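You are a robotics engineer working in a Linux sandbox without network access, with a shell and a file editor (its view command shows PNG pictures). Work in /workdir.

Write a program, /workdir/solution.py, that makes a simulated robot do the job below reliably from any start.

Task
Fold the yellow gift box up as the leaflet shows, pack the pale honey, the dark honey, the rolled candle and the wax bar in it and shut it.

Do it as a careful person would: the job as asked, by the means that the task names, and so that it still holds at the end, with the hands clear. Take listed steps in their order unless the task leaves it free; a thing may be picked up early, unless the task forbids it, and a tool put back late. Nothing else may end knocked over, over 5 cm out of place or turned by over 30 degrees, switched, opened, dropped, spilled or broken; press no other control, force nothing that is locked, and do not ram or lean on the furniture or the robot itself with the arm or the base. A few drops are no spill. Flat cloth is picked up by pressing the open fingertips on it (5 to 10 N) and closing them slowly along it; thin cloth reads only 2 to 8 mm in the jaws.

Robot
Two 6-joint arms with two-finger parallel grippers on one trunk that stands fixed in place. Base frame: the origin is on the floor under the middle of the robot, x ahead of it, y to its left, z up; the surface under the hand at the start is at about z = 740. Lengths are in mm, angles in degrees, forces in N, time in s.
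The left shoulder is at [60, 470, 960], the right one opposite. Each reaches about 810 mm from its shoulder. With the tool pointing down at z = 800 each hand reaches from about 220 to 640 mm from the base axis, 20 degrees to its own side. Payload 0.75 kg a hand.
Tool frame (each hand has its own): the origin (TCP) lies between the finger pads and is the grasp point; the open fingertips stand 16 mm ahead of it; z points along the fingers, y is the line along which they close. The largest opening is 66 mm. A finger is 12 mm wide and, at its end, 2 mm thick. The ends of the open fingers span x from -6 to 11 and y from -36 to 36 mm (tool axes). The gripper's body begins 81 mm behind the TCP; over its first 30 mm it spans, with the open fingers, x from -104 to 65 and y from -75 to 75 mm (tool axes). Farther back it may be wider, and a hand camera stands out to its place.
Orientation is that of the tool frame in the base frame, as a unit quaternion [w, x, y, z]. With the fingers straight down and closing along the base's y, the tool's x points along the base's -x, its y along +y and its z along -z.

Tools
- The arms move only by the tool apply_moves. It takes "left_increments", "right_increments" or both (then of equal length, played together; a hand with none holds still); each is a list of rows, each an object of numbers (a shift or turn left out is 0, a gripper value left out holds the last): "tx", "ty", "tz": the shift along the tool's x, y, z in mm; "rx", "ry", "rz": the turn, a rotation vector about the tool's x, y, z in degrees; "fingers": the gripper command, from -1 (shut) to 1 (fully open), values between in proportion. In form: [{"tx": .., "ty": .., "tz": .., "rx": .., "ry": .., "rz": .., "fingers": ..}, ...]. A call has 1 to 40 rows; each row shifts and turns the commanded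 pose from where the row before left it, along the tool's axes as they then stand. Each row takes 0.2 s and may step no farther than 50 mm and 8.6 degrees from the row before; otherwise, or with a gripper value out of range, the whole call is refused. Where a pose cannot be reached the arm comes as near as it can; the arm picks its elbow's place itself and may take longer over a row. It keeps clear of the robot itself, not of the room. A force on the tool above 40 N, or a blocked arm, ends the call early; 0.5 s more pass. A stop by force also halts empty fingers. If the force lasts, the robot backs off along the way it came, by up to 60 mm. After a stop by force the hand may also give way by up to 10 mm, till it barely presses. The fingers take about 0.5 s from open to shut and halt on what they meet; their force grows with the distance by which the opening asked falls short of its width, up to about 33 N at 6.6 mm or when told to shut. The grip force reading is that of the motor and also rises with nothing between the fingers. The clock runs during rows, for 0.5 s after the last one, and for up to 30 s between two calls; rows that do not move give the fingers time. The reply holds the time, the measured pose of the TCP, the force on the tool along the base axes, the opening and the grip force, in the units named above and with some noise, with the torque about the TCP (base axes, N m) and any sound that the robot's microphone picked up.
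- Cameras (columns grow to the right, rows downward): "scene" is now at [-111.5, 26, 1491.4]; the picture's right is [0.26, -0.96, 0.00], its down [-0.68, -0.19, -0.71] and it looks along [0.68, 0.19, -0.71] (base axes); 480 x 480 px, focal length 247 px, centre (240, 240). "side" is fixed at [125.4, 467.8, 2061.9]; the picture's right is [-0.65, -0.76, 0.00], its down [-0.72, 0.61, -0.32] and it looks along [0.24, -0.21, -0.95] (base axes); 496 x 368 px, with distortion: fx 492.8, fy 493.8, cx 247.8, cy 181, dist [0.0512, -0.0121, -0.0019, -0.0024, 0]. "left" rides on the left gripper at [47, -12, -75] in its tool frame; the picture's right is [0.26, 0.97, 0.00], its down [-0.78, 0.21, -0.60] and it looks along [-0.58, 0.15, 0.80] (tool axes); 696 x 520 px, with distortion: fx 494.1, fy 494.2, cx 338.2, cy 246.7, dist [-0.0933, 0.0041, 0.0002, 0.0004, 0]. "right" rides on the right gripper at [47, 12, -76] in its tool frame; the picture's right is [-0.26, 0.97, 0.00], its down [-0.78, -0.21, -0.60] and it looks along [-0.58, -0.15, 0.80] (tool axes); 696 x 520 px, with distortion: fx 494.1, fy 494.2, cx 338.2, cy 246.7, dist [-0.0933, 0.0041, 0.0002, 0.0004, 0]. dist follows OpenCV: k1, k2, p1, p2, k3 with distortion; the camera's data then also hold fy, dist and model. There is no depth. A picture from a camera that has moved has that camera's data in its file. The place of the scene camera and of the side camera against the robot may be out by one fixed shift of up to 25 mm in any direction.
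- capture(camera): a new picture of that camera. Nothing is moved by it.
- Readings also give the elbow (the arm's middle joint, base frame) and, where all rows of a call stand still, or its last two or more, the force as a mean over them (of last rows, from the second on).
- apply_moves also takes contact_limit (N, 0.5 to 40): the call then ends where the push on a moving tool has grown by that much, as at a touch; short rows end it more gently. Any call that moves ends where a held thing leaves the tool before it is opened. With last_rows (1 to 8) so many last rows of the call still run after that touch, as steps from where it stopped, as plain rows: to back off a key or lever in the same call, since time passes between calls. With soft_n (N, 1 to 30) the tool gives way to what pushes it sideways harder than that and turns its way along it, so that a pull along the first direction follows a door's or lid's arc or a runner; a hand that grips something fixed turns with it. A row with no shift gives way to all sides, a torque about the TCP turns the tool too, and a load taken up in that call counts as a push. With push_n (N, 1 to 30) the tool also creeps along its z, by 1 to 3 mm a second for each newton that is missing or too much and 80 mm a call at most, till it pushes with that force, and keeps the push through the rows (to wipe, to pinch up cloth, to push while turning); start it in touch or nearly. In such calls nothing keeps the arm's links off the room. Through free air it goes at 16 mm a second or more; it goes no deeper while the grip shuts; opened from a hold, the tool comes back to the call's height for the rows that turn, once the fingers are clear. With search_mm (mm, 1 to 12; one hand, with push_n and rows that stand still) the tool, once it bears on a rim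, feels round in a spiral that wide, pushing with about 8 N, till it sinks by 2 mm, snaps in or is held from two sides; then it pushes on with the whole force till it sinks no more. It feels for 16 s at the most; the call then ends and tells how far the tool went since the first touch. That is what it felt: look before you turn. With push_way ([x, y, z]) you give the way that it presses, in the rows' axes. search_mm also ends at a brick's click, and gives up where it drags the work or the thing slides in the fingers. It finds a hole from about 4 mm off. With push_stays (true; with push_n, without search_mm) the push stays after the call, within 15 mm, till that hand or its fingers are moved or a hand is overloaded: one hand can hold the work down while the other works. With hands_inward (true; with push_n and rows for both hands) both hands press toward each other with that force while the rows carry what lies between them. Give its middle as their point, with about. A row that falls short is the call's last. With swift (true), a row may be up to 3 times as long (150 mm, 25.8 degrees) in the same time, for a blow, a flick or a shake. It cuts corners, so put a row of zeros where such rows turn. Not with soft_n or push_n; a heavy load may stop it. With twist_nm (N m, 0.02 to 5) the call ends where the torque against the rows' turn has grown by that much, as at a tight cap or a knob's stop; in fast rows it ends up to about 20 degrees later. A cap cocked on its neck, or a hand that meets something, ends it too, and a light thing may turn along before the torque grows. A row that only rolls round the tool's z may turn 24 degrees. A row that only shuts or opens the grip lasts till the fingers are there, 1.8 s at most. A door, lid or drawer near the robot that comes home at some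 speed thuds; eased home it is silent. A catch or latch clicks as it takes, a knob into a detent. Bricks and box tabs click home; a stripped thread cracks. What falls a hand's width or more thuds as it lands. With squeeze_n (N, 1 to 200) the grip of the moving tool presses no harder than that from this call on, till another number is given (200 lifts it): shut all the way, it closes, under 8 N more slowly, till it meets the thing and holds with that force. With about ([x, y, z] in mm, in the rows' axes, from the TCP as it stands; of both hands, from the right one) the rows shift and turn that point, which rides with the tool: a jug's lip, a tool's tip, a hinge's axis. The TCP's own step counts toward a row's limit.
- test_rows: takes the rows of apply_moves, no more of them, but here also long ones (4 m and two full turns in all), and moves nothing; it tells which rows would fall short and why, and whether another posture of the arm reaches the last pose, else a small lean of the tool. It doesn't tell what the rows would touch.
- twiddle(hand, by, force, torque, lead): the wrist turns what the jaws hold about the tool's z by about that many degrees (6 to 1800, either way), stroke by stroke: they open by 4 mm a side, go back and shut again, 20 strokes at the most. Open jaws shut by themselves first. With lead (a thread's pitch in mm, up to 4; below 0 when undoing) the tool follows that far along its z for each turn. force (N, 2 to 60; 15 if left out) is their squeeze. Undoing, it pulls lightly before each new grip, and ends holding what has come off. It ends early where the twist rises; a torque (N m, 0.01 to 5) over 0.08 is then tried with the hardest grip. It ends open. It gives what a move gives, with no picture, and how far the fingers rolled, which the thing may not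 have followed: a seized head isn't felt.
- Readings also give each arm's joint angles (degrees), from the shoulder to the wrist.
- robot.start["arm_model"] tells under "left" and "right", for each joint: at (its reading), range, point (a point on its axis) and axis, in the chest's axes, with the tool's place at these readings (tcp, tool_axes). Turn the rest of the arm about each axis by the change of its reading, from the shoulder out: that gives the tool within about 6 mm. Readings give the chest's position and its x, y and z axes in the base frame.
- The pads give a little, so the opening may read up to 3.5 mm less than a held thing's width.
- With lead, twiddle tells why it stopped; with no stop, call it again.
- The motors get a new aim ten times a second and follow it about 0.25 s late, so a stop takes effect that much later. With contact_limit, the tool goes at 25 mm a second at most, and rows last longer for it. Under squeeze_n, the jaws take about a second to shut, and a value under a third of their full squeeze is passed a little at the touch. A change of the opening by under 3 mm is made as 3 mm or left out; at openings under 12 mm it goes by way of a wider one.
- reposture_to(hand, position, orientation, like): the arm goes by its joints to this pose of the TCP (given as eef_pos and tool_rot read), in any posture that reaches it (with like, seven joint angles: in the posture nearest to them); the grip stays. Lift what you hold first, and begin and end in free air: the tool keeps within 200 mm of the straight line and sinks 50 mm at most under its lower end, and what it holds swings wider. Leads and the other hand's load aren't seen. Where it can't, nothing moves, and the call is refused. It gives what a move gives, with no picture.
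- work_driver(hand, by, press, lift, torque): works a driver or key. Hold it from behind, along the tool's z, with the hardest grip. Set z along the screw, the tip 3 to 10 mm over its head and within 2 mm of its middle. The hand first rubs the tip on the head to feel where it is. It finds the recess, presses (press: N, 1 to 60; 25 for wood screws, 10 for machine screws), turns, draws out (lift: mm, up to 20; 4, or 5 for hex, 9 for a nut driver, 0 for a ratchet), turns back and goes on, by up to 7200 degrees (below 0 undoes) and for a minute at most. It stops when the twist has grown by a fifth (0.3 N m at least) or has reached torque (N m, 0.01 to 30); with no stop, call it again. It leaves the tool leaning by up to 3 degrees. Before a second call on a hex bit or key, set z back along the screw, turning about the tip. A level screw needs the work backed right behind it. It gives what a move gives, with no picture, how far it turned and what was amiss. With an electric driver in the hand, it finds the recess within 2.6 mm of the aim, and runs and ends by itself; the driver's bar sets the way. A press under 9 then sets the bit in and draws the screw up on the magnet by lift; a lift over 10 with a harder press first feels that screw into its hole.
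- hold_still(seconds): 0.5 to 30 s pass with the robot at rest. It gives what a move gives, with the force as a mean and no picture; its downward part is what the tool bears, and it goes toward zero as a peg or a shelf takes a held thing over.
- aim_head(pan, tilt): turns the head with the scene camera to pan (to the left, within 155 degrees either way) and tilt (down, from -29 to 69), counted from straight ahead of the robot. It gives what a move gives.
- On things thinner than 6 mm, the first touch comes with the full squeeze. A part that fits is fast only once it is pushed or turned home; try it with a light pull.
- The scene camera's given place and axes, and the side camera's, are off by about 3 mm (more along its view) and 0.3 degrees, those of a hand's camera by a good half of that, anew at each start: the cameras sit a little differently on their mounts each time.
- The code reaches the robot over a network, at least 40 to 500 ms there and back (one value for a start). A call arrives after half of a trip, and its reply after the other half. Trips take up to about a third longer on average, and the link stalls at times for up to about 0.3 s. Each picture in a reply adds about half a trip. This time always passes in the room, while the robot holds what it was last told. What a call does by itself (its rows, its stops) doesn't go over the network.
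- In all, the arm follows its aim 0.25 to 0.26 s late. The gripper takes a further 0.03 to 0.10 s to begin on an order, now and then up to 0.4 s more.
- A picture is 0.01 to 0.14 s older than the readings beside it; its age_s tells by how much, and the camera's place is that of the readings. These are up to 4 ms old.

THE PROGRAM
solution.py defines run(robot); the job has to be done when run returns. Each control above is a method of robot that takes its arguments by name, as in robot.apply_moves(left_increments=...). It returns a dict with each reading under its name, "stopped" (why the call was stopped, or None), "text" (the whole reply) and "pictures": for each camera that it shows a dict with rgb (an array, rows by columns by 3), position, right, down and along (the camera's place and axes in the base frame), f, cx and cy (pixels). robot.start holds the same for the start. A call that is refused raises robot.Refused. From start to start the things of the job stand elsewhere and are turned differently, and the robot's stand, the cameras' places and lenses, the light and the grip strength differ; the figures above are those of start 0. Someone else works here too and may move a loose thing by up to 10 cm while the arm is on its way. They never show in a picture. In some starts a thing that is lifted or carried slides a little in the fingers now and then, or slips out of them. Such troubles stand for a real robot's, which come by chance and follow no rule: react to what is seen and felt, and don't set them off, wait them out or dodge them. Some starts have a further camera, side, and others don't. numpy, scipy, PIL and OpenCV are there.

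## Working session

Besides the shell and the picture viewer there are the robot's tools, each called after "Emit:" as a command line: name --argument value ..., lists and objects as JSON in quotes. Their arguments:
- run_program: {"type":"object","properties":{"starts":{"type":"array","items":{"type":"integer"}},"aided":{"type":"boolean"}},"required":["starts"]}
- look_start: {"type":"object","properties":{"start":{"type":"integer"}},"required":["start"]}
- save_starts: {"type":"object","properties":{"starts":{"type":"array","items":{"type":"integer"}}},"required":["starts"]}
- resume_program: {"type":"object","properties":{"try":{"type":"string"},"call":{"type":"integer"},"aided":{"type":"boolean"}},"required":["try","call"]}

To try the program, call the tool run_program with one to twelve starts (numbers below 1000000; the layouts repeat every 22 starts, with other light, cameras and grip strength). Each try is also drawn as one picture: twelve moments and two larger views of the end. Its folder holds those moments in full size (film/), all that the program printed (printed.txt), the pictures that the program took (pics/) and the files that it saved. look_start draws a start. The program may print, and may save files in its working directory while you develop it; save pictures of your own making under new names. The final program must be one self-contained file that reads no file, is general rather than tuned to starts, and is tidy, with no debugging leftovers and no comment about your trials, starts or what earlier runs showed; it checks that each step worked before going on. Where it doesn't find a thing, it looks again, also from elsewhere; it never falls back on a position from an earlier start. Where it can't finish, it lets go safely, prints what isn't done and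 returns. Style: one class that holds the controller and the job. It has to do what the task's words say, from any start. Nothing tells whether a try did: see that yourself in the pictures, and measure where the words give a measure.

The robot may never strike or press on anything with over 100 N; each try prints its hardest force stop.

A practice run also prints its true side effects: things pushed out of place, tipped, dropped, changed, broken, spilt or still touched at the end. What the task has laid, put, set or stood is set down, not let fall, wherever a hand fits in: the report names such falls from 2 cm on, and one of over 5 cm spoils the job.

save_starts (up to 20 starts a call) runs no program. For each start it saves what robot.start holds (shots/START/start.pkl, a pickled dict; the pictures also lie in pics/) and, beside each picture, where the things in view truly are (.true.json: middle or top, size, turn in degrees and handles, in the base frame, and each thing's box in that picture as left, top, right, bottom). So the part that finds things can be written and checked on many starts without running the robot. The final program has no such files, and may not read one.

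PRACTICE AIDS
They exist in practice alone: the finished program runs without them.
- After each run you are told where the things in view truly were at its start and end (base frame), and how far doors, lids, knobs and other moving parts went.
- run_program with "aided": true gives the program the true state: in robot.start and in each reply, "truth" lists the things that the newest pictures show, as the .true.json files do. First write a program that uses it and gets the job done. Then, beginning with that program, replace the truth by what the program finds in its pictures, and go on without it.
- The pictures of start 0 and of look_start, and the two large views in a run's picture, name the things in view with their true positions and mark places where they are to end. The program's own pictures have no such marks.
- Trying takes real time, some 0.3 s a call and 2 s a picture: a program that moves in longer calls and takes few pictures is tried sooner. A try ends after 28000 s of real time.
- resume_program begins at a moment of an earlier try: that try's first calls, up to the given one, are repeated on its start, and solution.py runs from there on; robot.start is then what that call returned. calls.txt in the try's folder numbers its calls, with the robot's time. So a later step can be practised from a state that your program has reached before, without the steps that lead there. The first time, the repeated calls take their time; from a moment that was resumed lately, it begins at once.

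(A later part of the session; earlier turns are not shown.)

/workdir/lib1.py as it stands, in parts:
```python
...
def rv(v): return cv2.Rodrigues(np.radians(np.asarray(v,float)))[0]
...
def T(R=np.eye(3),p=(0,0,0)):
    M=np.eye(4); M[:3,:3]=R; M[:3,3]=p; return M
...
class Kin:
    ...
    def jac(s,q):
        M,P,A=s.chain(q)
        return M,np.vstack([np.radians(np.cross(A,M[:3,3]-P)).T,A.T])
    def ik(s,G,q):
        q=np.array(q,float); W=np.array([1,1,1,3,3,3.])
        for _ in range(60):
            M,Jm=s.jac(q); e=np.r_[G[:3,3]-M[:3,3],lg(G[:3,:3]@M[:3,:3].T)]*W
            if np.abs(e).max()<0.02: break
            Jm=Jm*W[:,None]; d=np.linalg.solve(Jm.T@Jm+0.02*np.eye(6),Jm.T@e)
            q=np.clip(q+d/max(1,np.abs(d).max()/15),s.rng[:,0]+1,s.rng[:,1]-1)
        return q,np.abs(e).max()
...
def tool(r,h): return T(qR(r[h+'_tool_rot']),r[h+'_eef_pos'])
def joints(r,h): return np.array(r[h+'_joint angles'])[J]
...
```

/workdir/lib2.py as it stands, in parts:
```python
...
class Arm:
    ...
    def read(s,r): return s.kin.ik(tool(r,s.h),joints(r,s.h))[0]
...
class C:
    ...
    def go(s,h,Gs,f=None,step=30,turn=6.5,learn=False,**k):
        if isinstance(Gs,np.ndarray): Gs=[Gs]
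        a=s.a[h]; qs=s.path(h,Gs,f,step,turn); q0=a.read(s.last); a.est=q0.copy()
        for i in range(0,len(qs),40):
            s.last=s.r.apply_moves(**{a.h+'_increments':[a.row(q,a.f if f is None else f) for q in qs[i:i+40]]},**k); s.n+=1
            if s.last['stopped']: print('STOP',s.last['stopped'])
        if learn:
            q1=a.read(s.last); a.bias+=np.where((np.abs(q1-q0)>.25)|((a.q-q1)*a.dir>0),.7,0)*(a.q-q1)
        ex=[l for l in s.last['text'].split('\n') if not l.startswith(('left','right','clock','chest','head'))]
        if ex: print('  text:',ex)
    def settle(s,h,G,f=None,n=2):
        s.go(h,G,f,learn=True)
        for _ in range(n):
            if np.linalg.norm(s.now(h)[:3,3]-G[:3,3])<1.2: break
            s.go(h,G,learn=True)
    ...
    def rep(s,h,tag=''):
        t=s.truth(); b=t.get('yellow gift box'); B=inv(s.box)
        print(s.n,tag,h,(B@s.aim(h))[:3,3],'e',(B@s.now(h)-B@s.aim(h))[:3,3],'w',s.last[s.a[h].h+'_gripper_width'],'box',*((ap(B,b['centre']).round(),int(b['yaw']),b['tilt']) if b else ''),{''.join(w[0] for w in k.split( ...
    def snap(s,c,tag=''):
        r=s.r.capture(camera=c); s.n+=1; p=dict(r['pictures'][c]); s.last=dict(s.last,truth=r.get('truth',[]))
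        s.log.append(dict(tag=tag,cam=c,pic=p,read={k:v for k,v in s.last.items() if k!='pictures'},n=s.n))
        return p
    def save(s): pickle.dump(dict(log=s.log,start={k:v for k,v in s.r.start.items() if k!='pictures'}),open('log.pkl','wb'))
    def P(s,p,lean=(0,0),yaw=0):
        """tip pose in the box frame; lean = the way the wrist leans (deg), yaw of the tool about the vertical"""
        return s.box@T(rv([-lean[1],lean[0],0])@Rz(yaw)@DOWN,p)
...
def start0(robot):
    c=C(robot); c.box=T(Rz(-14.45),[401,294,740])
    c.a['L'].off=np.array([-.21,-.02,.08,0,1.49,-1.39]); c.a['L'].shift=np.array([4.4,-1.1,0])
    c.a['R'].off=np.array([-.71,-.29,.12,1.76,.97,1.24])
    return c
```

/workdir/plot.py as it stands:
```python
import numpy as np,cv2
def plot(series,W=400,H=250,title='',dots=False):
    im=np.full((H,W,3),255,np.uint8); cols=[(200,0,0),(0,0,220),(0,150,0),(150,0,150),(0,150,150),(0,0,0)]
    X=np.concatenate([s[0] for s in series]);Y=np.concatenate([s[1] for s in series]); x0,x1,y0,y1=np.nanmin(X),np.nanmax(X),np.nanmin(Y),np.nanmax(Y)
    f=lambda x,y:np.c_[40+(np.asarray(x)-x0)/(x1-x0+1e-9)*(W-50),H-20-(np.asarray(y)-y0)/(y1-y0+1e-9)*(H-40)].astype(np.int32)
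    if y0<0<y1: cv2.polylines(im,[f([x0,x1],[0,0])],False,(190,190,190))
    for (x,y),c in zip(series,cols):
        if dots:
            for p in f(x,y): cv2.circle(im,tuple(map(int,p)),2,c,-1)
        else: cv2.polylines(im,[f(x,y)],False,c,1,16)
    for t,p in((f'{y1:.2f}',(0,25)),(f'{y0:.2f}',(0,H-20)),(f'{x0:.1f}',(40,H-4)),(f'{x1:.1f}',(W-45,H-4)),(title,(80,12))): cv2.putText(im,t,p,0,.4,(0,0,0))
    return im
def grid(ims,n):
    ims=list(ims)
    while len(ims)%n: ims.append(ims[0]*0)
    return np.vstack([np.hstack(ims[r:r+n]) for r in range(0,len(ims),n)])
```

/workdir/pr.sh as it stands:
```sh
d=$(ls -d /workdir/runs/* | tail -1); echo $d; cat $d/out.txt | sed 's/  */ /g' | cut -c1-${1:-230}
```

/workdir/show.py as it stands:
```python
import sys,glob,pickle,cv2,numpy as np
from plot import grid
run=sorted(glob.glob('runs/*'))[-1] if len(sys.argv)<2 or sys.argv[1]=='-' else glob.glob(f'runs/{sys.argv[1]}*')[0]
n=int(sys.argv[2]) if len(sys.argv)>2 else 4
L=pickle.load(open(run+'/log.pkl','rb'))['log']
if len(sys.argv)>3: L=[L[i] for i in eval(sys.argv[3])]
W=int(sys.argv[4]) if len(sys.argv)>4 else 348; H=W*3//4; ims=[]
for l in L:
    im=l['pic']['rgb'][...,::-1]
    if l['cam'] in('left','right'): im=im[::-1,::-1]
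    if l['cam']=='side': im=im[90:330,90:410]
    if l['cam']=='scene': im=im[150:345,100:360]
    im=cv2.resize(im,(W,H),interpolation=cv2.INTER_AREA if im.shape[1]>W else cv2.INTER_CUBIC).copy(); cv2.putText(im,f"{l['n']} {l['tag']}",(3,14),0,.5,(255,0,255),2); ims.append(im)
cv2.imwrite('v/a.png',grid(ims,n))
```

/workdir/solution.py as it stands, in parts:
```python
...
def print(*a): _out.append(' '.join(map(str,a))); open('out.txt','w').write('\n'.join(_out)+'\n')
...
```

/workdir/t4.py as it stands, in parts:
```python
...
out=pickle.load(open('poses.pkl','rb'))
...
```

View /workdir/v/a.png

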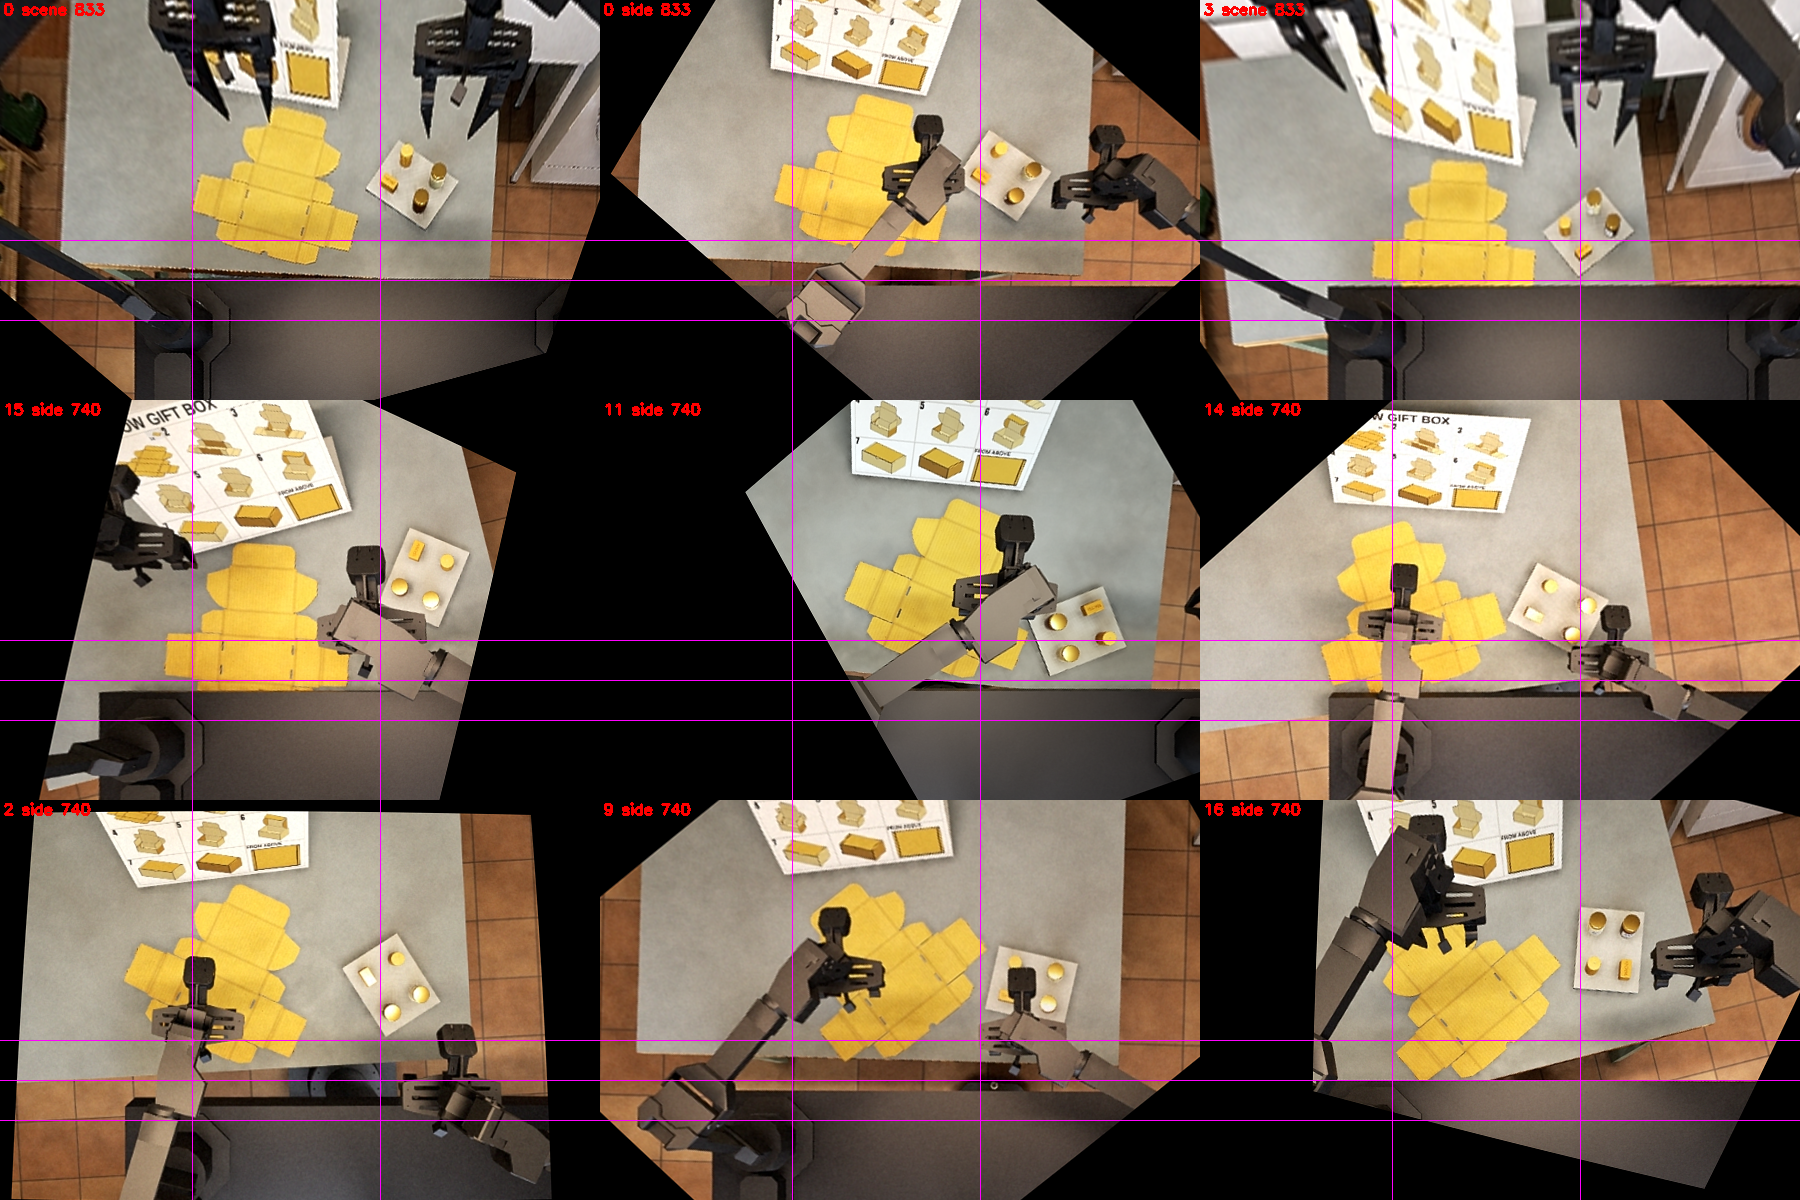

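```bash
cd /workdir; cat lib1.py lib2.py > solution.py; cat >> solution.py <<'E'
def run(robot):
    c=start0(robot); P=c.P; Pf=c.Pf
    c.go('L',P([0,290,150],(0,25),0),-1,learn=True)
    c.snap('side')
    c.go('R',P([0,-75,100],(0,-45),90),1,learn=True); c.settle('R',P([0,-75,15],(0,-45),90)); c.go('R',P([0,-75,-12],(0,-45),90),step=5); c.rep('R')
    Q=lambda x,z,l=-12:P([x,40,z],(l,0),90)
    c.go('L',[P([-60,100,150],(-10,0),90),Q(-130,60)],learn=True); c.settle('L',Q(-130,10)); c.rep('L'); c.go('L',[Q(-130,-2),Q(-115,-2)],step=4); c.rep('L')
    for a in(5,10,20,30,40,50):
        c.go('L',Q(-56.5-57*np.cos(np.radians(a)),57*np.sin(np.radians(a))-1),step=4); c.rep('L',a)
    c.snap('right','50')
    for a in(60,75,90,105,120,135,150):
        z=min(44,50*np.sin(np.radians(a))); x=-58.5-z/np.tan(np.radians(a))
        if a>120: c.go('L',[Q(-70,44),Q(-33,44)],step=10)
        c.go('L',Q(x,z),step=8); c.rep('L',a)
        if a>120: c.go('L',Q(-33,44),step=10)
        c.go('L',Q(-112,44),step=15); c.rep('L','   back')
        if a in(90,150): c.snap('right',str(a))
    robot.hold_still(seconds=20); c.go('L',Q(-112,46)); c.rep('L','20s')
    c.go('L',[Q(-112,150),P([0,290,150],(0,25),0)]); c.snap('side'); c.rep('L')
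    c.save()
E
```

```text
(no output)
```

Emit:
run_program --starts '[0]' --aided true

```text
start 0: the program crashed; ended at 5 s after 3 calls; force stops 0; side effects: none; picture: runs/008_start0/film.png
truly, at the start (base frame, mm): yellow gift box middle [401.0, 294.0, 741.0], turned -104.0 degrees; pale honey middle [479.0, -148.0, 767.0], turned 146.0 degrees; yellow gift box inside top [405.0, 293.0, 743.0], turned -104.0 degrees; dark honey middle [413.0, -103.0, 767.0], turned 146.0 degrees; rolled candle middle [536.0, -65.0, 765.0], turned 146.0 degrees; wax bar middle [469.0, -20.0, 758.0], turned -124.0 degrees; yellow gift box right outer wall middle [370.0, 173.0, 741.0], turned to -0.0 degrees (shut 90.0, open 0.0); yellow gift box right front ear middle [288.0, 204.0, 741.0], turned to -0.0 degrees (shut 90.0, open 0.0); honey gift fittings board middle [474.0, -84.0, 744.0], turned 146.0 degrees; yellow gift box right wall top middle [361.0, 139.0, 741.0], turned to 0.0 degrees (shut 90.0, open 0.0); yellow gift box front wall middle [316.0, 316.0, 741.0], turned to 0.0 degrees (shut 90.0, open 0.0); yellow gift box right back ear middle [456.0, 161.0, 741.0], turned to 0.0 degrees (shut 90.0, open 0.0); yellow gift box right inner wall middle [353.0, 106.0, 741.0], turned to 0.0 degrees (shut 90.0, open 0.0); yellow gift box back wall middle [486.0, 272.0, 741.0], turned to -0.0 degrees (shut 90.0, open 0.0); yellow gift box left front ear middle [345.0, 427.0, 741.0], turned to -0.0 degrees (shut 90.0, open 0.0); yellow gift box left outer wall middle [432.0, 415.0, 741.0], turned to -0.0 degrees (shut 90.0, open 0.0)
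truly, at the end (base frame, mm): yellow gift box middle [401.0, 294.0, 741.0], turned -104.0 degrees; pale honey middle [479.0, -148.0, 767.0], turned 146.0 degrees; yellow gift box inside top [405.0, 293.0, 743.0], turned -104.0 degrees; dark honey middle [413.0, -103.0, 767.0], turned 146.0 degrees; rolled candle middle [536.0, -65.0, 765.0], turned 146.0 degrees; wax bar middle [469.0, -20.0, 758.0], turned -124.0 degrees; yellow gift box left inner wall middle [449.0, 482.0, 741.0], turned to 0.0 degrees (shut 90.0, open 0.0); yellow gift box left wall top middle [441.0, 449.0, 741.0], turned to 0.0 degrees (shut 90.0, open 0.0); yellow gift box left outer wall middle [432.0, 415.0, 741.0], turned to -0.0 degrees (shut 90.0, open 0.0); yellow gift box left back ear middle [513.0, 384.0, 741.0], turned to 0.0 degrees (shut 90.0, open 0.0); yellow gift box left front ear middle [345.0, 427.0, 741.0], turned to -0.0 degrees (shut 90.0, open 0.0); yellow gift box left lid wing middle [596.0, 353.0, 741.0], turned to 0.0 degrees (shut 90.0, open 0.0); honey gift fittings board middle [474.0, -84.0, 744.0], turned 146.0 degrees; yellow gift box back wall middle [486.0, 272.0, 741.0], turned to -0.0 degrees (shut 90.0, open 0.0); yellow gift box front wall middle [316.0, 316.0, 741.0], turned to 0.0 degrees (shut 90.0, open 0.0); yellow gift box right inner wall middle [353.0, 106.0, 741.0], turned to 0.0 degrees (shut 90.0, open 0.0)
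truly, parts that move: yellow gift box right outer wall turns from 90 (shut) to 0 (open) degrees: -0 at the start, -0 to -0 on the way, -0 at the end; yellow gift box right front ear turns from 90 (shut) to 0 (open) degrees: -0 at the start, -0 to -0 on the way, -0 at the end; yellow gift box right wall top turns from 90 (shut) to 0 (open) degrees: 0 at the start, 0 to 0 on the way, 0 at the end; yellow gift box front wall turns from 90 (shut) to 0 (open) degrees: 0 at the start, 0 to 0 on the way, 0 at the end; yellow gift box right back ear turns from 90 (shut) to 0 (open) degrees: 0 at the start, 0 to 0 on the way, 0 at the end; yellow gift box right inner wall turns from 90 (shut) to 0 (open) degrees: 0 at the start, 0 to 0 on the way, 0 at the end; yellow gift box back wall turns from 90 (shut) to 0 (open) degrees: -0 at the start, -0 to -0 on the way, -0 at the end; yellow gift box left front ear turns from 90 (shut) to 0 (open) degrees: -0 at the start, -0 to -0 on the way, -0 at the end
Traceback (most recent call last):
  File "solution.py", line 162, in run
    c.go('R',P([0,-75,100],(0,-45),90),1,learn=True); c.settle('R',P([0,-75,15],(0,-45),90)); c.go('R',P([0,-75,-12],(0,-45),90),step=5); c.rep('R')
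    ~~~~^^^^^^^^^^^^^^^^^^^^^^^^^^^^^^^^^^^^^^^^^^^^
  File "solution.py", line 120, in go
    s.last=s.r.apply_moves(**{a.h+'_increments':[a.row(q,a.f if f is None else f) for q in qs[i:i+40]]},**k); s.n+=1
           ~~~~~~~~~~~~~~~^^^^^^^^^^^^^^^^^^^^^^^^^^^^^^^^^^^^^^^^^^^^^^^^^^^^^^^^^^^^^^^^^^^^^^^^^^^^^^^^^^
Refused: row 14 steps farther than a row can; nothing moved
```

```bash
cd /workdir; sh pr.sh; python3 show.py - 4 "[1,2,3,4]"
```

```text
/workdir/runs/008_start0
unreachable R [ 63.2 69.3 17.2 10.9 44.8 -19.4] 94.57519451740507Traceback (most recent call last):
  File "/workdir/show.py", line 5, in <module>
    L=pickle.load(open(run+'/log.pkl','rb'))['log']
                  ~~~~^^^^^^^^^^^^^^^^^^^^^
FileNotFoundError: [Errno 2] No such file or directory: 'runs/008_start0/log.pkl'
```

View /workdir/v/a.png

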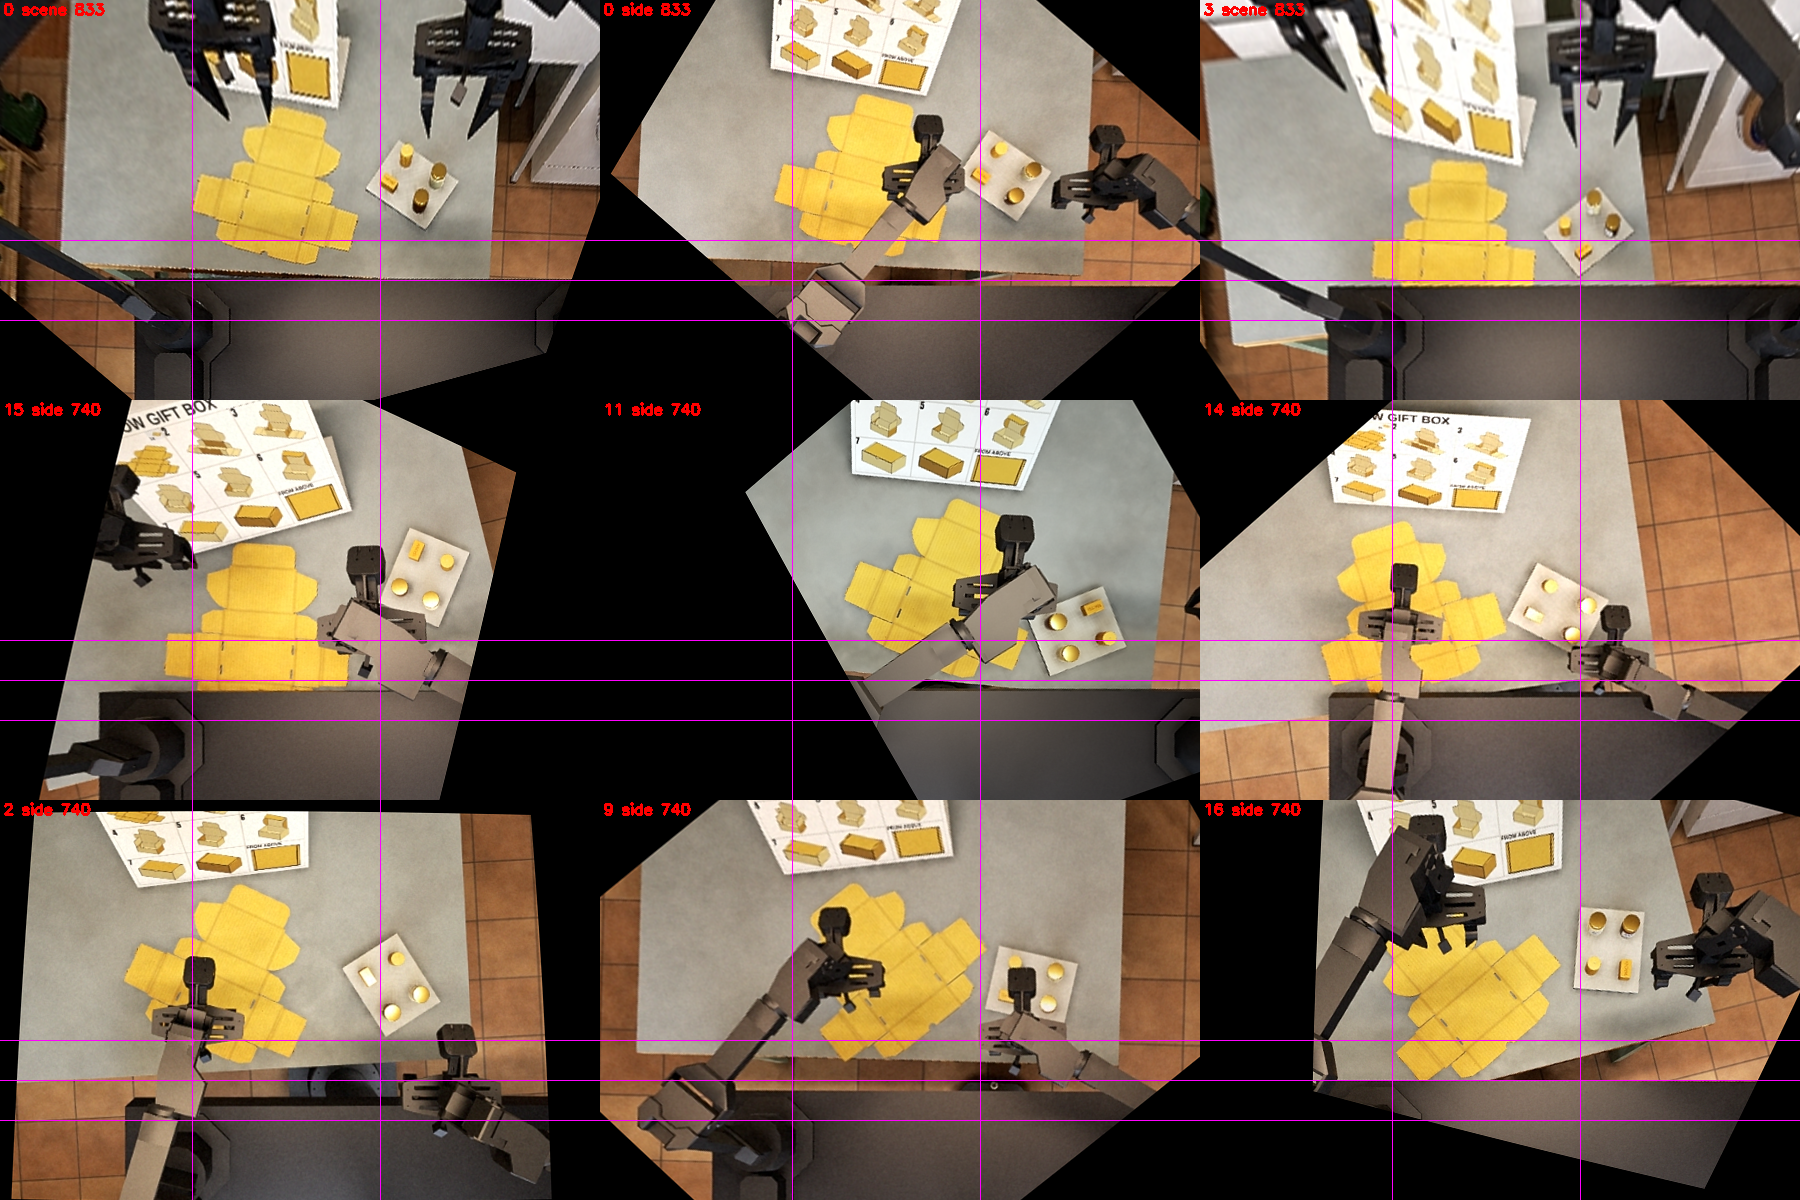

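```bash
cd /workdir; cat > dry.py <<'E'
import sys,pickle,os,runpy,json,glob
from lib1 import *
class Refused(Exception): pass
class Mock:
    Refused=Refused
    def __init__(s,n):
        s.start=pickle.load(open(f'/workdir/shots/{n}/start.pkl','rb')); s.st=dict(s.start); s.k={h:Kin(s.start,h) for h in('left','right')}
        s.c={h:tool(s.start,h) for h in s.k}; s.n=0
        s.st['truth']=s.start['truth']=json.load(open(f'/workdir/shots/{n}/pics/000_side.true.json'))['things']; s.st['text']=''
    def apply_moves(s,**k):
        s.n+=1
        for h in s.k:
            for i,r in enumerate(k.get(h+'_increments',[])):
                t=[r.get(a,0) for a in('tx','ty','tz')]; w=[r.get(a,0) for a in('rx','ry','rz')]
                if np.linalg.norm(t)>50 or np.linalg.norm(w)>8.6: print('STEP',s.n,h,i,t,w)
                s.c[h]=s.c[h]@T(rv(w),t); q,e=s.k[h].ik(s.c[h],joints(s.st,h)); s.st[h+'_joint angles']=list(np.insert(q,2,0))
                if e>2 or abs(q[4])<8: print('REACH',s.n,h,i,q,e)
                if 'fingers' in r: s.st[h+'_gripper_width']=33*(1+r['fingers'])
            M=s.c[h]; s.st[h+'_eef_pos']=list(M[:3,3]); s.st[h+'_tool_rot']=list(np.roll(Rot.from_matrix(M[:3,:3]).as_quat(),1))
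        return dict(s.st)
    def __getattr__(s,a):
        def f(**k): s.n+=1; return dict(s.st)
        return f
os.makedirs('/tmp/dry',exist_ok=True); m=Mock(sys.argv[1] if len(sys.argv)>1 else 0); os.chdir('/tmp/dry')
runpy.run_path('/workdir/solution.py')['run'](m); print('dry ok',m.n); os.system('grep -i unreach out.txt | head')
E
sed -i 's/P(\[0,-75,100\],(0,-45),90)/P([0,-110,80],(0,-52),90)/; s/P(\[0,-75,15\],(0,-45),90)/P([0,-110,15],(0,-52),90)/; s/P(\[0,-75,-12\],(0,-45),90)/P([0,-110,-12],(0,-52),90)/' solution.py; python3 dry.py
```

```text
unreachable R [ 61.9  69.3  49.1  46.8  14.1 -57.8] 7.847819804076153
REACH 7 right 3 [ 61.7  69.   49.7  45.5  14.4 -56.4] 2.6097303687537305
REACH 7 right 4 [ 61.7  69.   49.4  46.2  14.2 -57.2] 10.423492536206027
REACH 7 right 5 [ 61.7  69.   49.   46.9  14.1 -57.9] 10.64155457939853
REACH 9 left 1 [ 26.4   9.4 152.9 -21.9   5.  124.8] 0.011760928845499098
REACH 10 left 0 [ 26.9   9.3 152.4 -21.9   5.3 124.9] 0.004790102714749929
REACH 11 left 0 [ 26.4   9.3 153.1 -22.    4.9 124.9] 0.0017505250208852503
REACH 12 left 0 [ 26.9  10.5 152.4 -26.3   3.9 129.3] 0.0160884083153365
REACH 12 left 1 [ 26.9  11.7 152.4 -32.7   2.9 135.7] 0.01744146086289145
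REACH 12 left 2 [ 26.9  12.8 152.4 -42.4   2.1 145.4] 0.01879908357295209
REACH 12 left 3 [ 26.4  13.1 151.7 -38.1   2.6 140.9] 0.018390924140470544
REACH 12 left 4 [ 26.2  13.4 150.9 -33.9   2.9 136.5] 0.01963903789028086
REACH 12 left 5 [ 26.   13.7 150.2 -30.4   3.3 132.7] 0.01942381026346995
REACH 12 left 6 [ 25.8  14.  149.4 -27.3   3.7 129.5] 0.018212597474831956
REACH 13 left 0 [ 25.7  11.7 149.7 -23.2   4.5 125.4] 0.01434931814212168
REACH 13 left 1 [ 25.7  11.  149.1 -20.1   5.3 122.2] 0.01494703218763917
REACH 14 left 0 [ 26.   11.9 149.5 -18.2   5.9 120.3] 0.010368472230891074
REACH 14 left 1 [ 26.    9.7 149.  -16.6   6.6 118.6] 0.014697470239036935
REACH 15 left 0 [ 25.6  10.5 149.3 -14.8   7.5 116.8] 0.009932063386088744
dry ok 43
```

Emit:
run_program --starts '[0]' --aided true

```text
start 0: the program ran to its end; ended at 95 s after 41 calls; force stops 1, the hardest at 54 N; side effects: gift right side is still touched; picture: runs/009_start0/film.png
truly, at the start (base frame, mm): yellow gift box middle [401.0, 294.0, 741.0], turned -104.0 degrees; pale honey middle [479.0, -148.0, 767.0], turned 146.0 degrees; yellow gift box inside top [405.0, 293.0, 743.0], turned -104.0 degrees; dark honey middle [413.0, -103.0, 767.0], turned 146.0 degrees; rolled candle middle [536.0, -65.0, 765.0], turned 146.0 degrees; wax bar middle [469.0, -20.0, 758.0], turned -124.0 degrees; yellow gift box right outer wall middle [370.0, 173.0, 741.0], turned to -0.0 degrees (shut 90.0, open 0.0); yellow gift box right front ear middle [288.0, 204.0, 741.0], turned to -0.0 degrees (shut 90.0, open 0.0); honey gift fittings board middle [474.0, -84.0, 744.0], turned 146.0 degrees; yellow gift box right wall top middle [361.0, 139.0, 741.0], turned to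 0.0 degrees (shut 90.0, open 0.0); yellow gift box front wall middle [316.0, 316.0, 741.0], turned to 0.0 degrees (shut 90.0, open 0.0); yellow gift box right back ear middle [456.0, 161.0, 741.0], turned to 0.0 degrees (shut 90.0, open 0.0); yellow gift box right inner wall middle [353.0, 106.0, 741.0], turned to 0.0 degrees (shut 90.0, open 0.0); yellow gift box back wall middle [486.0, 272.0, 741.0], turned to -0.0 degrees (shut 90.0, open 0.0); yellow gift box left front ear middle [345.0, 427.0, 741.0], turned to -0.0 degrees (shut 90.0, open 0.0); yellow gift box left outer wall middle [432.0, 415.0, 741.0], turned to -0.0 degrees (shut 90.0, open 0.0)
truly, at the end (base frame, mm): yellow gift box middle [401.0, 294.0, 741.0], turned -104.0 degrees; pale honey middle [479.0, -148.0, 767.0], turned 146.0 degrees; yellow gift box inside top [405.0, 293.0, 743.0], turned -104.0 degrees; dark honey middle [413.0, -103.0, 767.0], turned 146.0 degrees; rolled candle middle [536.0, -65.0, 765.0], turned 146.0 degrees; wax bar middle [469.0, -20.0, 758.0], turned -124.0 degrees; yellow gift box right outer wall middle [370.0, 173.0, 741.0], turned to -0.0 degrees (shut 90.0, open 0.0); yellow gift box right wall top middle [361.0, 139.0, 741.0], turned to 0.0 degrees (shut 90.0, open 0.0); yellow gift box right inner wall middle [353.0, 106.0, 741.0], turned to -0.0 degrees (shut 90.0, open 0.0); yellow gift box right back ear middle [456.0, 161.0, 741.0], turned to 0.0 degrees (shut 90.0, open 0.0); yellow gift box right front ear middle [288.0, 204.0, 741.0], turned to -0.0 degrees (shut 90.0, open 0.0); yellow gift box back wall middle [486.0, 272.0, 741.0], turned to -0.0 degrees (shut 90.0, open 0.0); yellow gift box front wall middle [316.0, 316.0, 741.0], turned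 to -0.0 degrees (shut 90.0, open 0.0); yellow gift box right lid wing middle [544.0, 149.0, 741.0], turned to 0.0 degrees (shut 90.0, open 0.0); yellow gift box left inner wall middle [449.0, 482.0, 741.0], turned to 0.0 degrees (shut 90.0, open 0.0); yellow gift box lid middle [570.0, 251.0, 741.0], turned to 0.0 degrees (shut 90.0, open 0.0)
truly, parts that move: yellow gift box right outer wall turns from 90 (shut) to 0 (open) degrees: -0 at the start, -0 to -0 on the way, -0 at the end; yellow gift box right front ear turns from 90 (shut) to 0 (open) degrees: -0 at the start, -0 to -0 on the way, -0 at the end; yellow gift box right wall top turns from 90 (shut) to 0 (open) degrees: 0 at the start, 0 to 0 on the way, 0 at the end; yellow gift box front wall turns from 90 (shut) to 0 (open) degrees: 0 at the start, 0 to 0 on the way, -0 at the end; yellow gift box right back ear turns from 90 (shut) to 0 (open) degrees: 0 at the start, 0 to 0 on the way, 0 at the end; yellow gift box right inner wall turns from 90 (shut) to 0 (open) degrees: 0 at the start, 0 to 0 on the way, -0 at the end; yellow gift box back wall turns from 90 (shut) to 0 (open) degrees: -0 at the start, -0 to -0 on the way, -0 at the end; yellow gift box left front ear turns from 90 (shut) to 0 (open) degrees: -0 at the start, -0 to -0 on the way, -0 at the end
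```

```bash
cd /workdir; sh pr.sh; python3 show.py - 4 "[1,2,3,4]"
```

```text
/workdir/runs/009_start0
unreachable R [ 61.9 69.3 49.1 46.8 14.1 -57.8] 7.847819804076153
5 R [ 0.6 -107.6 -4. ] e [ 2.6 4. 10.9] w 66.1 box [ 0. -0. 1.] -104 0 {}
9 L [-130. 40. 10.] e [ 0.3 -0. -0. ] w 0.0 box [ 0. -0. 1.] -104 0 {}
STOP stopped in row 6 (left hand): the force on the tool passed its limit at 54 N (the readings are from after the stop); the commanded pose is now the measured one
 text: ['stops so far: 1, the hardest at 54 N', 'stopped in row 6 (left hand): the force on the tool passed its limit at 54 N (the readings are from after the stop); the commanded pose is now the measured one']
10 L [-115. 40. -2.] e [-13.1 -0.5 4.2] w 0.0 box [ 0. -0. 1.] -104 0 {}
 text: ['stops so far: 1, the hardest at 54 N']
11 5 L [-113.3 40. 4. ] e [-14.8 -0.2 5.4] w 0.0 box [ 0. -0. 1.] -104 0 {}
 text: ['stops so far: 1, the hardest at 54 N']
12 10 L [-112.6 40. 8.9] e [-15. 1.4 4.5] w 0.0 box [ 0. -0. 1.] -104 0 {}
 text: ['stops so far: 1, the hardest at 54 N']
13 20 L [-110.1 40. 18.5] e [-16.2 1.8 3.8] w 0.0 box [ 0. -0. 1.] -104 0 {}
 text: ['stops so far: 1, the hardest at 54 N']
14 30 L [-105.9 40. 27.5] e [-16. 3. 4.7] w 0.0 box [ 0. -0. 1.] -104 0 {}
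 text: ['stops so far: 1, the hardest at 54 N']
15 40 L [-100.2 40. 35.6] e [-16.1 4. 4. ] w 0.0 box [ 0. -0. 1.] -104 0 {}
 text: ['stops so far: 1, the hardest at 54 N']
16 50 L [-93.1 40. 42.7] e [-15.6 4.9 4.7] w 0.0 box [ 0. -0. 1.] -104 0 {}
 text: ['stops so far: 1, the hardest at 54 N']
18 60 L [-83.5 40. 43.3] e [-16.2 5.8 3.8] w 0.0 box [ 0. -0. 1.] -104 0 {}
 text: ['stops so far: 1, the hardest at 54 N']
19 back L [-112. 40. 44.] e [-13.3 5. 4.7] w 0.0 box [ 0. -0. 1.] -104 0 {}
 text: ['stops so far: 1, the hardest at 54 N']
20 75 L [-70.3 40. 44. ] e [-16.5 6.2 3.8] w 0.0 box [ 0. -0. 1.] -104 0 {}
 text: ['stops so far: 1, the hardest at 54 N']
21 back L [-112. 40. 44.] e [-13.7 5.1 5. ] w 0.0 box [ 0. -0. 1.] -104 0 {}
 text: ['stops so far: 1, the hardest at 54 N']
22 90 L [-58.5 40. 44. ] e [-16.1 6.5 4.6] w 0.0 box [ 0. -0. 1.] -104 0 {}
 text: ['stops so far: 1, the hardest at 54 N']
23 back L [-112. 40. 44.] e [-13.7 6.1 4.7] w 0.0 box [ 0. -0. 1.] -104 0 {}
 text: ['stops so far: 1, the hardest at 54 N']
25 105 L [-46.7 40. 44. ] e [-15.4 6.5 4.4] w 0.0 box [ 0. -0. 1.] -104 0 {}
 text: ['stops so far: 1, the hardest at 54 N']
26 back L [-112. 40. 44.] e [-14.4 4.6 4.5] w 0.0 box [ 0. -0. 1.] -104 0 {}
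 text: ['stops so far: 1, the hardest at 54 N']
27 120 L [-33.5 40. 43.3] e [-16.3 7.8 3.7] w 0.0 box [ 0. -0. 1.] -104 0 {}
 text: ['stops so far: 1, the hardest at 54 N']
28 back L [-112. 40. 44.] e [-15. 6. 5.1] w 0.0 box [ 0. -0. 1.] -104 0 {}
 text: ['stops so far: 1, the hardest at 54 N']
 text: ['stops so far: 1, the hardest at 54 N']
30 135 L [-23.1 40. 35.4] e [-17.5 7.2 3.8] w 0.0 box [ 0. -0. 1.] -104 0 {}
 text: ['stops so far: 1, the hardest at 54 N']
 text: ['stops so far: 1, the hardest at 54 N']
32 back L [-112. 40. 44.] e [-14.2 5.8 7. ] w 0.0 box [ 0. -0. 1.] -104 0 {}
 text: ['stops so far: 1, the hardest at 54 N']
 text: ['stops so far: 1, the hardest at 54 N']
34 150 L [-15.2 40. 25. ] e [-18.2 6.8 3.7] w 0.0 box [ 0. -0. 1.] -104 0 {}
 text: ['stops so far: 1, the hardest at 54 N']
 text: ['stops so far: 1, the hardest at 54 N']
36 back L [-112. 40. 44.] e [-13.6 4.4 5.8] w 0.0 box [ 0. -0. 1.] -104 0 {}
 text: ['stops so far: 1, the hardest at 54 N']
38 20s L [-112. 40. 46.] e [-15.6 4.8 3.1] w 0.0 box [ 0. -0. 1.] -104 0 {}
 text: ['stops so far: 1, the hardest at 54 N']
40 L [ -0. 290. 150.] e [-33.7 11.7 -10.2] w 0.0 box [ 0. -0. 1.] -104 0 {}
```

```bash
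cd /workdir; python3 - <<'E'
s=open('lib2.py').read()
s=s.replace("if s.last['stopped']: print('STOP',s.last['stopped'])","if s.last['stopped']:\n                print('STOP',s.last['stopped'][:110]); a.cmd=tool(s.last,a.h); a.q=a.read(s.last); break")
s=s.replace("'chest','head'))]","'chest','head','stop'))]")
open('lib2.py','w').write(s)
E
cat lib1.py lib2.py > solution.py; cat >> solution.py <<'E'
def run(robot):
    c=start0(robot); P=c.P; Pf=c.Pf
    c.go('L',P([0,290,150],(0,25),0),1,learn=True)
    c.snap('side')
    # inner finger at (x,z); tool leans inward by l
    Q=lambda x,z,l,w=66:P([x,-40,z],(l,0),90)@T(p=[0,w/2,0])
    c.go('L',[P([-60,100,150],(0,0),90),Q(-54.5,60,-2.5)],learn=True); c.settle('L',Q(-54.5,12,-2.5)); c.rep('L'); c.go('L',Q(-54.5,-6,-2.5),step=4); c.rep('L')
    c.go('L',Q(-54.5,-6,-2.5),-1,squeeze_n=3); c.rep('L','sq');c.go('L',[Q(-54.5,-6,-2.5)]*3); c.rep('L','sq')
    for a in(3,8,15,25,35,45):
        c.go('L',Q(-54.5,-6,a),turn=3); c.rep('L',a)
    c.snap('left','45'); c.snap('side')
    c.go('L',Q(-54.5,-6,45),1); c.rep('L','open')
    c.go('L',Q(-54.5,-6,20),turn=4); c.rep('L','back')
    c.go('L',Q(-54.5,-6,-2),turn=4); c.rep('L','back')
    c.snap('left','back')
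    c.go('L',[Q(-54.5,100,0),P([0,290,150],(0,25),0)]); c.snap('side'); c.rep('L')
    c.save()
E
python3 dry.py
```

```text
dry ok 23
```

Emit:
run_program --starts '[0]' --aided true

```text
start 0: the program ran to its end; ended at 40 s after 23 calls; force stops 2, the hardest at 48 N; side effects: none; picture: runs/010_start0/film.png
truly, at the start (base frame, mm): yellow gift box middle [401.0, 294.0, 741.0], turned -104.0 degrees; pale honey middle [479.0, -148.0, 767.0], turned 146.0 degrees; yellow gift box inside top [405.0, 293.0, 743.0], turned -104.0 degrees; dark honey middle [413.0, -103.0, 767.0], turned 146.0 degrees; rolled candle middle [536.0, -65.0, 765.0], turned 146.0 degrees; wax bar middle [469.0, -20.0, 758.0], turned -124.0 degrees; yellow gift box right outer wall middle [370.0, 173.0, 741.0], turned to -0.0 degrees (shut 90.0, open 0.0); yellow gift box right front ear middle [288.0, 204.0, 741.0], turned to -0.0 degrees (shut 90.0, open 0.0); honey gift fittings board middle [474.0, -84.0, 744.0], turned 146.0 degrees; yellow gift box right wall top middle [361.0, 139.0, 741.0], turned to 0.0 degrees (shut 90.0, open 0.0); yellow gift box front wall middle [316.0, 316.0, 741.0], turned to 0.0 degrees (shut 90.0, open 0.0); yellow gift box right back ear middle [456.0, 161.0, 741.0], turned to 0.0 degrees (shut 90.0, open 0.0); yellow gift box right inner wall middle [353.0, 106.0, 741.0], turned to 0.0 degrees (shut 90.0, open 0.0); yellow gift box back wall middle [486.0, 272.0, 741.0], turned to -0.0 degrees (shut 90.0, open 0.0); yellow gift box left front ear middle [345.0, 427.0, 741.0], turned to -0.0 degrees (shut 90.0, open 0.0); yellow gift box left outer wall middle [432.0, 415.0, 741.0], turned to -0.0 degrees (shut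 90.0, open 0.0)
truly, at the end (base frame, mm): yellow gift box middle [408.0, 292.0, 742.0], turned -103.0 degrees; pale honey middle [479.0, -148.0, 767.0], turned 146.0 degrees; yellow gift box inside top [412.0, 291.0, 743.0], turned -103.0 degrees; dark honey middle [413.0, -103.0, 767.0], turned 146.0 degrees; rolled candle middle [536.0, -65.0, 765.0], turned 146.0 degrees; wax bar middle [469.0, -20.0, 758.0], turned -124.0 degrees; yellow gift box left inner wall middle [453.0, 481.0, 743.0], turned to -0.0 degrees (shut 90.0, open 0.0); yellow gift box left wall top middle [445.0, 447.0, 742.0], turned to -0.0 degrees (shut 90.0, open 0.0); yellow gift box left outer wall middle [437.0, 414.0, 742.0], turned to 0.6 degrees (shut 90.0, open 0.0); yellow gift box left front ear middle [352.0, 423.0, 751.0], turned to 0.0 degrees (shut 90.0, open 0.0); yellow gift box left back ear middle [519.0, 384.0, 742.0], turned to 0.0 degrees (shut 90.0, open 0.0); yellow gift box left lid wing middle [602.0, 354.0, 742.0], turned to -0.0 degrees (shut 90.0, open 0.0); honey gift fittings board middle [474.0, -84.0, 744.0], turned 146.0 degrees; yellow gift box front wall middle [324.0, 312.0, 752.0], turned to 19.0 degrees (shut 90.0, open 0.0); yellow gift box back wall middle [494.0, 272.0, 742.0], turned to -0.0 degrees (shut 90.0, open 0.0); yellow gift box right inner wall middle [363.0, 103.0, 743.0], turned to -0.0 degrees (shut 90.0, open 0.0)
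truly, parts that move: yellow gift box right outer wall turns from 90 (shut) to 0 (open) degrees: -0 at the start, -0 to 0.6 on the way, 0.6 at the end; yellow gift box right front ear turns from 90 (shut) to 0 (open) degrees: -0 at the start, -0 to -0 on the way, 0 at the end; yellow gift box right wall top turns from 90 (shut) to 0 (open) degrees: 0 at the start, 0 to 0 on the way, -0 at the end; yellow gift box front wall turns from 90 (shut) to 0 (open) degrees: 0 at the start, 0 to 45.9 on the way, 19 at the end; yellow gift box right back ear turns from 90 (shut) to 0 (open) degrees: 0 at the start, 0 to 0 on the way, 0 at the end; yellow gift box right inner wall turns from 90 (shut) to 0 (open) degrees: 0 at the start, 0 to 0 on the way, -0 at the end; yellow gift box back wall turns from 90 (shut) to 0 (open) degrees: -0 at the start, -0 to -0 on the way, -0 at the end; yellow gift box left front ear turns from 90 (shut) to 0 (open) degrees: -0 at the start, -0 to -0 on the way, 0 at the end
```

```bash
cd /workdir; sh pr.sh; python3 show.py - 4 "[1,2,3,4]"
```

```text
/workdir/runs/010_start0
6 L [-87.5 -40. 10.6] e [-0.3 0.9 -0.6] w 66.1 box [ 0. -0. 1.] -104 0 {}
7 L [-87.5 -40. -7.4] e [ 1.6 -0.4 8.6] w 66.1 box [1. 0. 2.] -104 0 {}
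STOP stopped in row 1 (left hand): the force on the tool passed its limit at 45 N (the readings are from after the 
8 sq L [-86. -40.6 1.4] e [0. 0. 0.] w 66.1 box [1. 0. 2.] -104 0 {}
STOP stopped in row 3 (left hand): the force on the tool passed its limit at 48 N (the readings are from after the 
9 sq L [-86.1 -40.5 1.3] e [0. 0. 0.] w 63.7 box [1. 0. 2.] -104 0 {}
10 3 L [-87.5 -40. -4.3] e [ 3.4 -0.7 7.8] w 62.5 box [ 3. -0. 2.] -104 0 {'fw': 4.5}
11 8 L [-87.2 -40. -1.4] e [ 3.3 -1.1 7.6] w 62.3 box [ 3. -0. 1.] -104 0 {'fw': 9.5}
12 15 L [-86.4 -40. 2.5] e [ 3.6 -1.1 7.6] w 61.9 box [ 3. -0. 1.] -104 0 {'fw': 16.6}
13 25 L [-84.4 -40. 7.9] e [ 3.6 -1.2 7.4] w 61.7 box [ 3. -0. 1.] -104 0 {'fw': 26.6}
14 35 L [-81.5 -40. 12.9] e [ 3.4 -1.3 7.3] w 59.6 box [4. 0. 1.] -104 0 {'fw': 35.6}
15 45 L [-77.8 -40. 17.3] e [ 3.4 -1.3 7. ] w 59.8 box [4. 0. 1.] -104 0 {'fw': 45.8}
18 open L [-77.8 -40. 17.3] e [ 2.8 -1.1 7.6] w 63.4 box [4. 0. 2.] -104 0 {'fw': 19.9}
19 back L [-85.5 -40. 5.3] e [ 5.6 -2.2 8.4] w 65.0 box [ 7. -0. 2.] -103 0 {'fw': 19.0, 'row': 0.6, 'low': 0.6}
20 back L [-87.5 -40. -7.2] e [ 6.4 -2.3 8.6] w 66.1 box [ 7. -0. 2.] -103 0 {'fw': 19.0, 'row': 0.6, 'low': 0.6}
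23 L [ -0. 290. 150.] e [-1. -1.1 -8.5] w 66.1 box [ 7. -0. 2.] -103 0 {'low': 0.6, 'fw': 19.0}
```

```bash
cd /workdir; python3 - <<'E'
from t6 import *
rec=pickle.load(open('runs/005_start0/rec.pkl','rb'));D=pickle.load(open('runs/005_start0/log.pkl','rb'))
for h in('left','right'):
    k=Kin(D['start'],h); tau=[];e=[]
    for r in rec[:66]:
        M,Jm=k.jac(r[h][1]); tau.append(Jm[:3].T@np.array(r[h][2])*57.3e-3+Jm[3:].T@np.array(r[h][3])); e.append(r[h][0]-k.ik(r[h][4],r[h][1])[0])
    tau=np.array(tau);e=np.array(e)
    for j in range(6):
        a=np.polyfit(e[:,j],tau[:,j],1); print(h,j,a,np.corrcoef(e[:,j],tau[:,j])[0,1].round(2),np.percentile(tau[:,j],[10,90]))
L=pickle.load(open('runs/010_start0/log.pkl','rb'))['log']
for l in L: print(l['n'],l['read']['left_force'],l['read']['left_moment'],l['read']['left_joint angles'],l['read']['left_grasp_force'])
k=Kin(D['start'],'left')
for q in([40,5,150,0,25,130],[40,20,120,0,40,0],[20,30,90,0,60,0],[20,50,50,0,80,0]):
    M,Jm=k.jac(np.array(q,float)); print(q,M[:3,3])
E
```

```text
left 0 [-0.056  0.03 ] -0.05 [-0.252  0.274]
left 1 [-0.689  0.225] -0.65 [-0.933  1.636]
left 2 [-4.198  0.054] -0.89 [-1.922  2.221]
left 3 [-0.014  0.004] -0.04 [-0.141  0.168]
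left 4 [-2.455 -0.237] -0.77 [-1.23   1.232]
left 5 [-0.009 -0.003] -0.11 [-0.055  0.043]
right 0 [-3.044 -0.174] -0.74 [-1.    0.88]
right 1 [-0.895  0.149] -0.79 [-0.996  1.947]
right 2 [-4.002  0.442] -0.81 [-1.776  2.312]
right 3 [-0.378  0.025] -0.5 [-0.313  0.186]
right 4 [-2.795 -0.555] -0.65 [-1.372  1.453]
right 5 [-0.    -0.003] -0.0 [-0.064  0.046]
2 [-8.6, -3.6, -0.2] [0.18, -0.15, 0.07] [-23.6, 29.2, 0.0, 82.8, 20.0, 83.5, -41.5] 0.0
16 [-7.1, 4.4, 22.5] [-0.15, -0.63, 0.07] [29.8, 44.3, 0.0, 91.3, 11.1, 86.1, 101.5] 3.7
17 [-7.1, 4.4, 22.5] [-0.15, -0.63, 0.07] [29.8, 44.3, 0.0, 91.3, 11.1, 86.1, 101.5] 3.7
21 [0.9, -0.4, 20.4] [0.47, 1.04, 0.05] [38.4, 20.3, 0.0, 131.4, -1.6, 23.7, 117.0] 0.1
23 [-7.7, -4.3, -0.1] [0.06, -0.18, 0.08] [-23.9, 29.6, 0.0, 83.0, 19.9, 83.1, -41.5] 0.0
[40, 5, 150, 0, 25, 130] [222.647 333.819 782.242]
[40, 20, 120, 0, 40, 0] [329.206 244.226 792.183]
[20, 30, 90, 0, 60, 0] [493.596 312.306 840.481]
[20, 50, 50, 0, 80, 0] [589.618 277.366 855.568]
```

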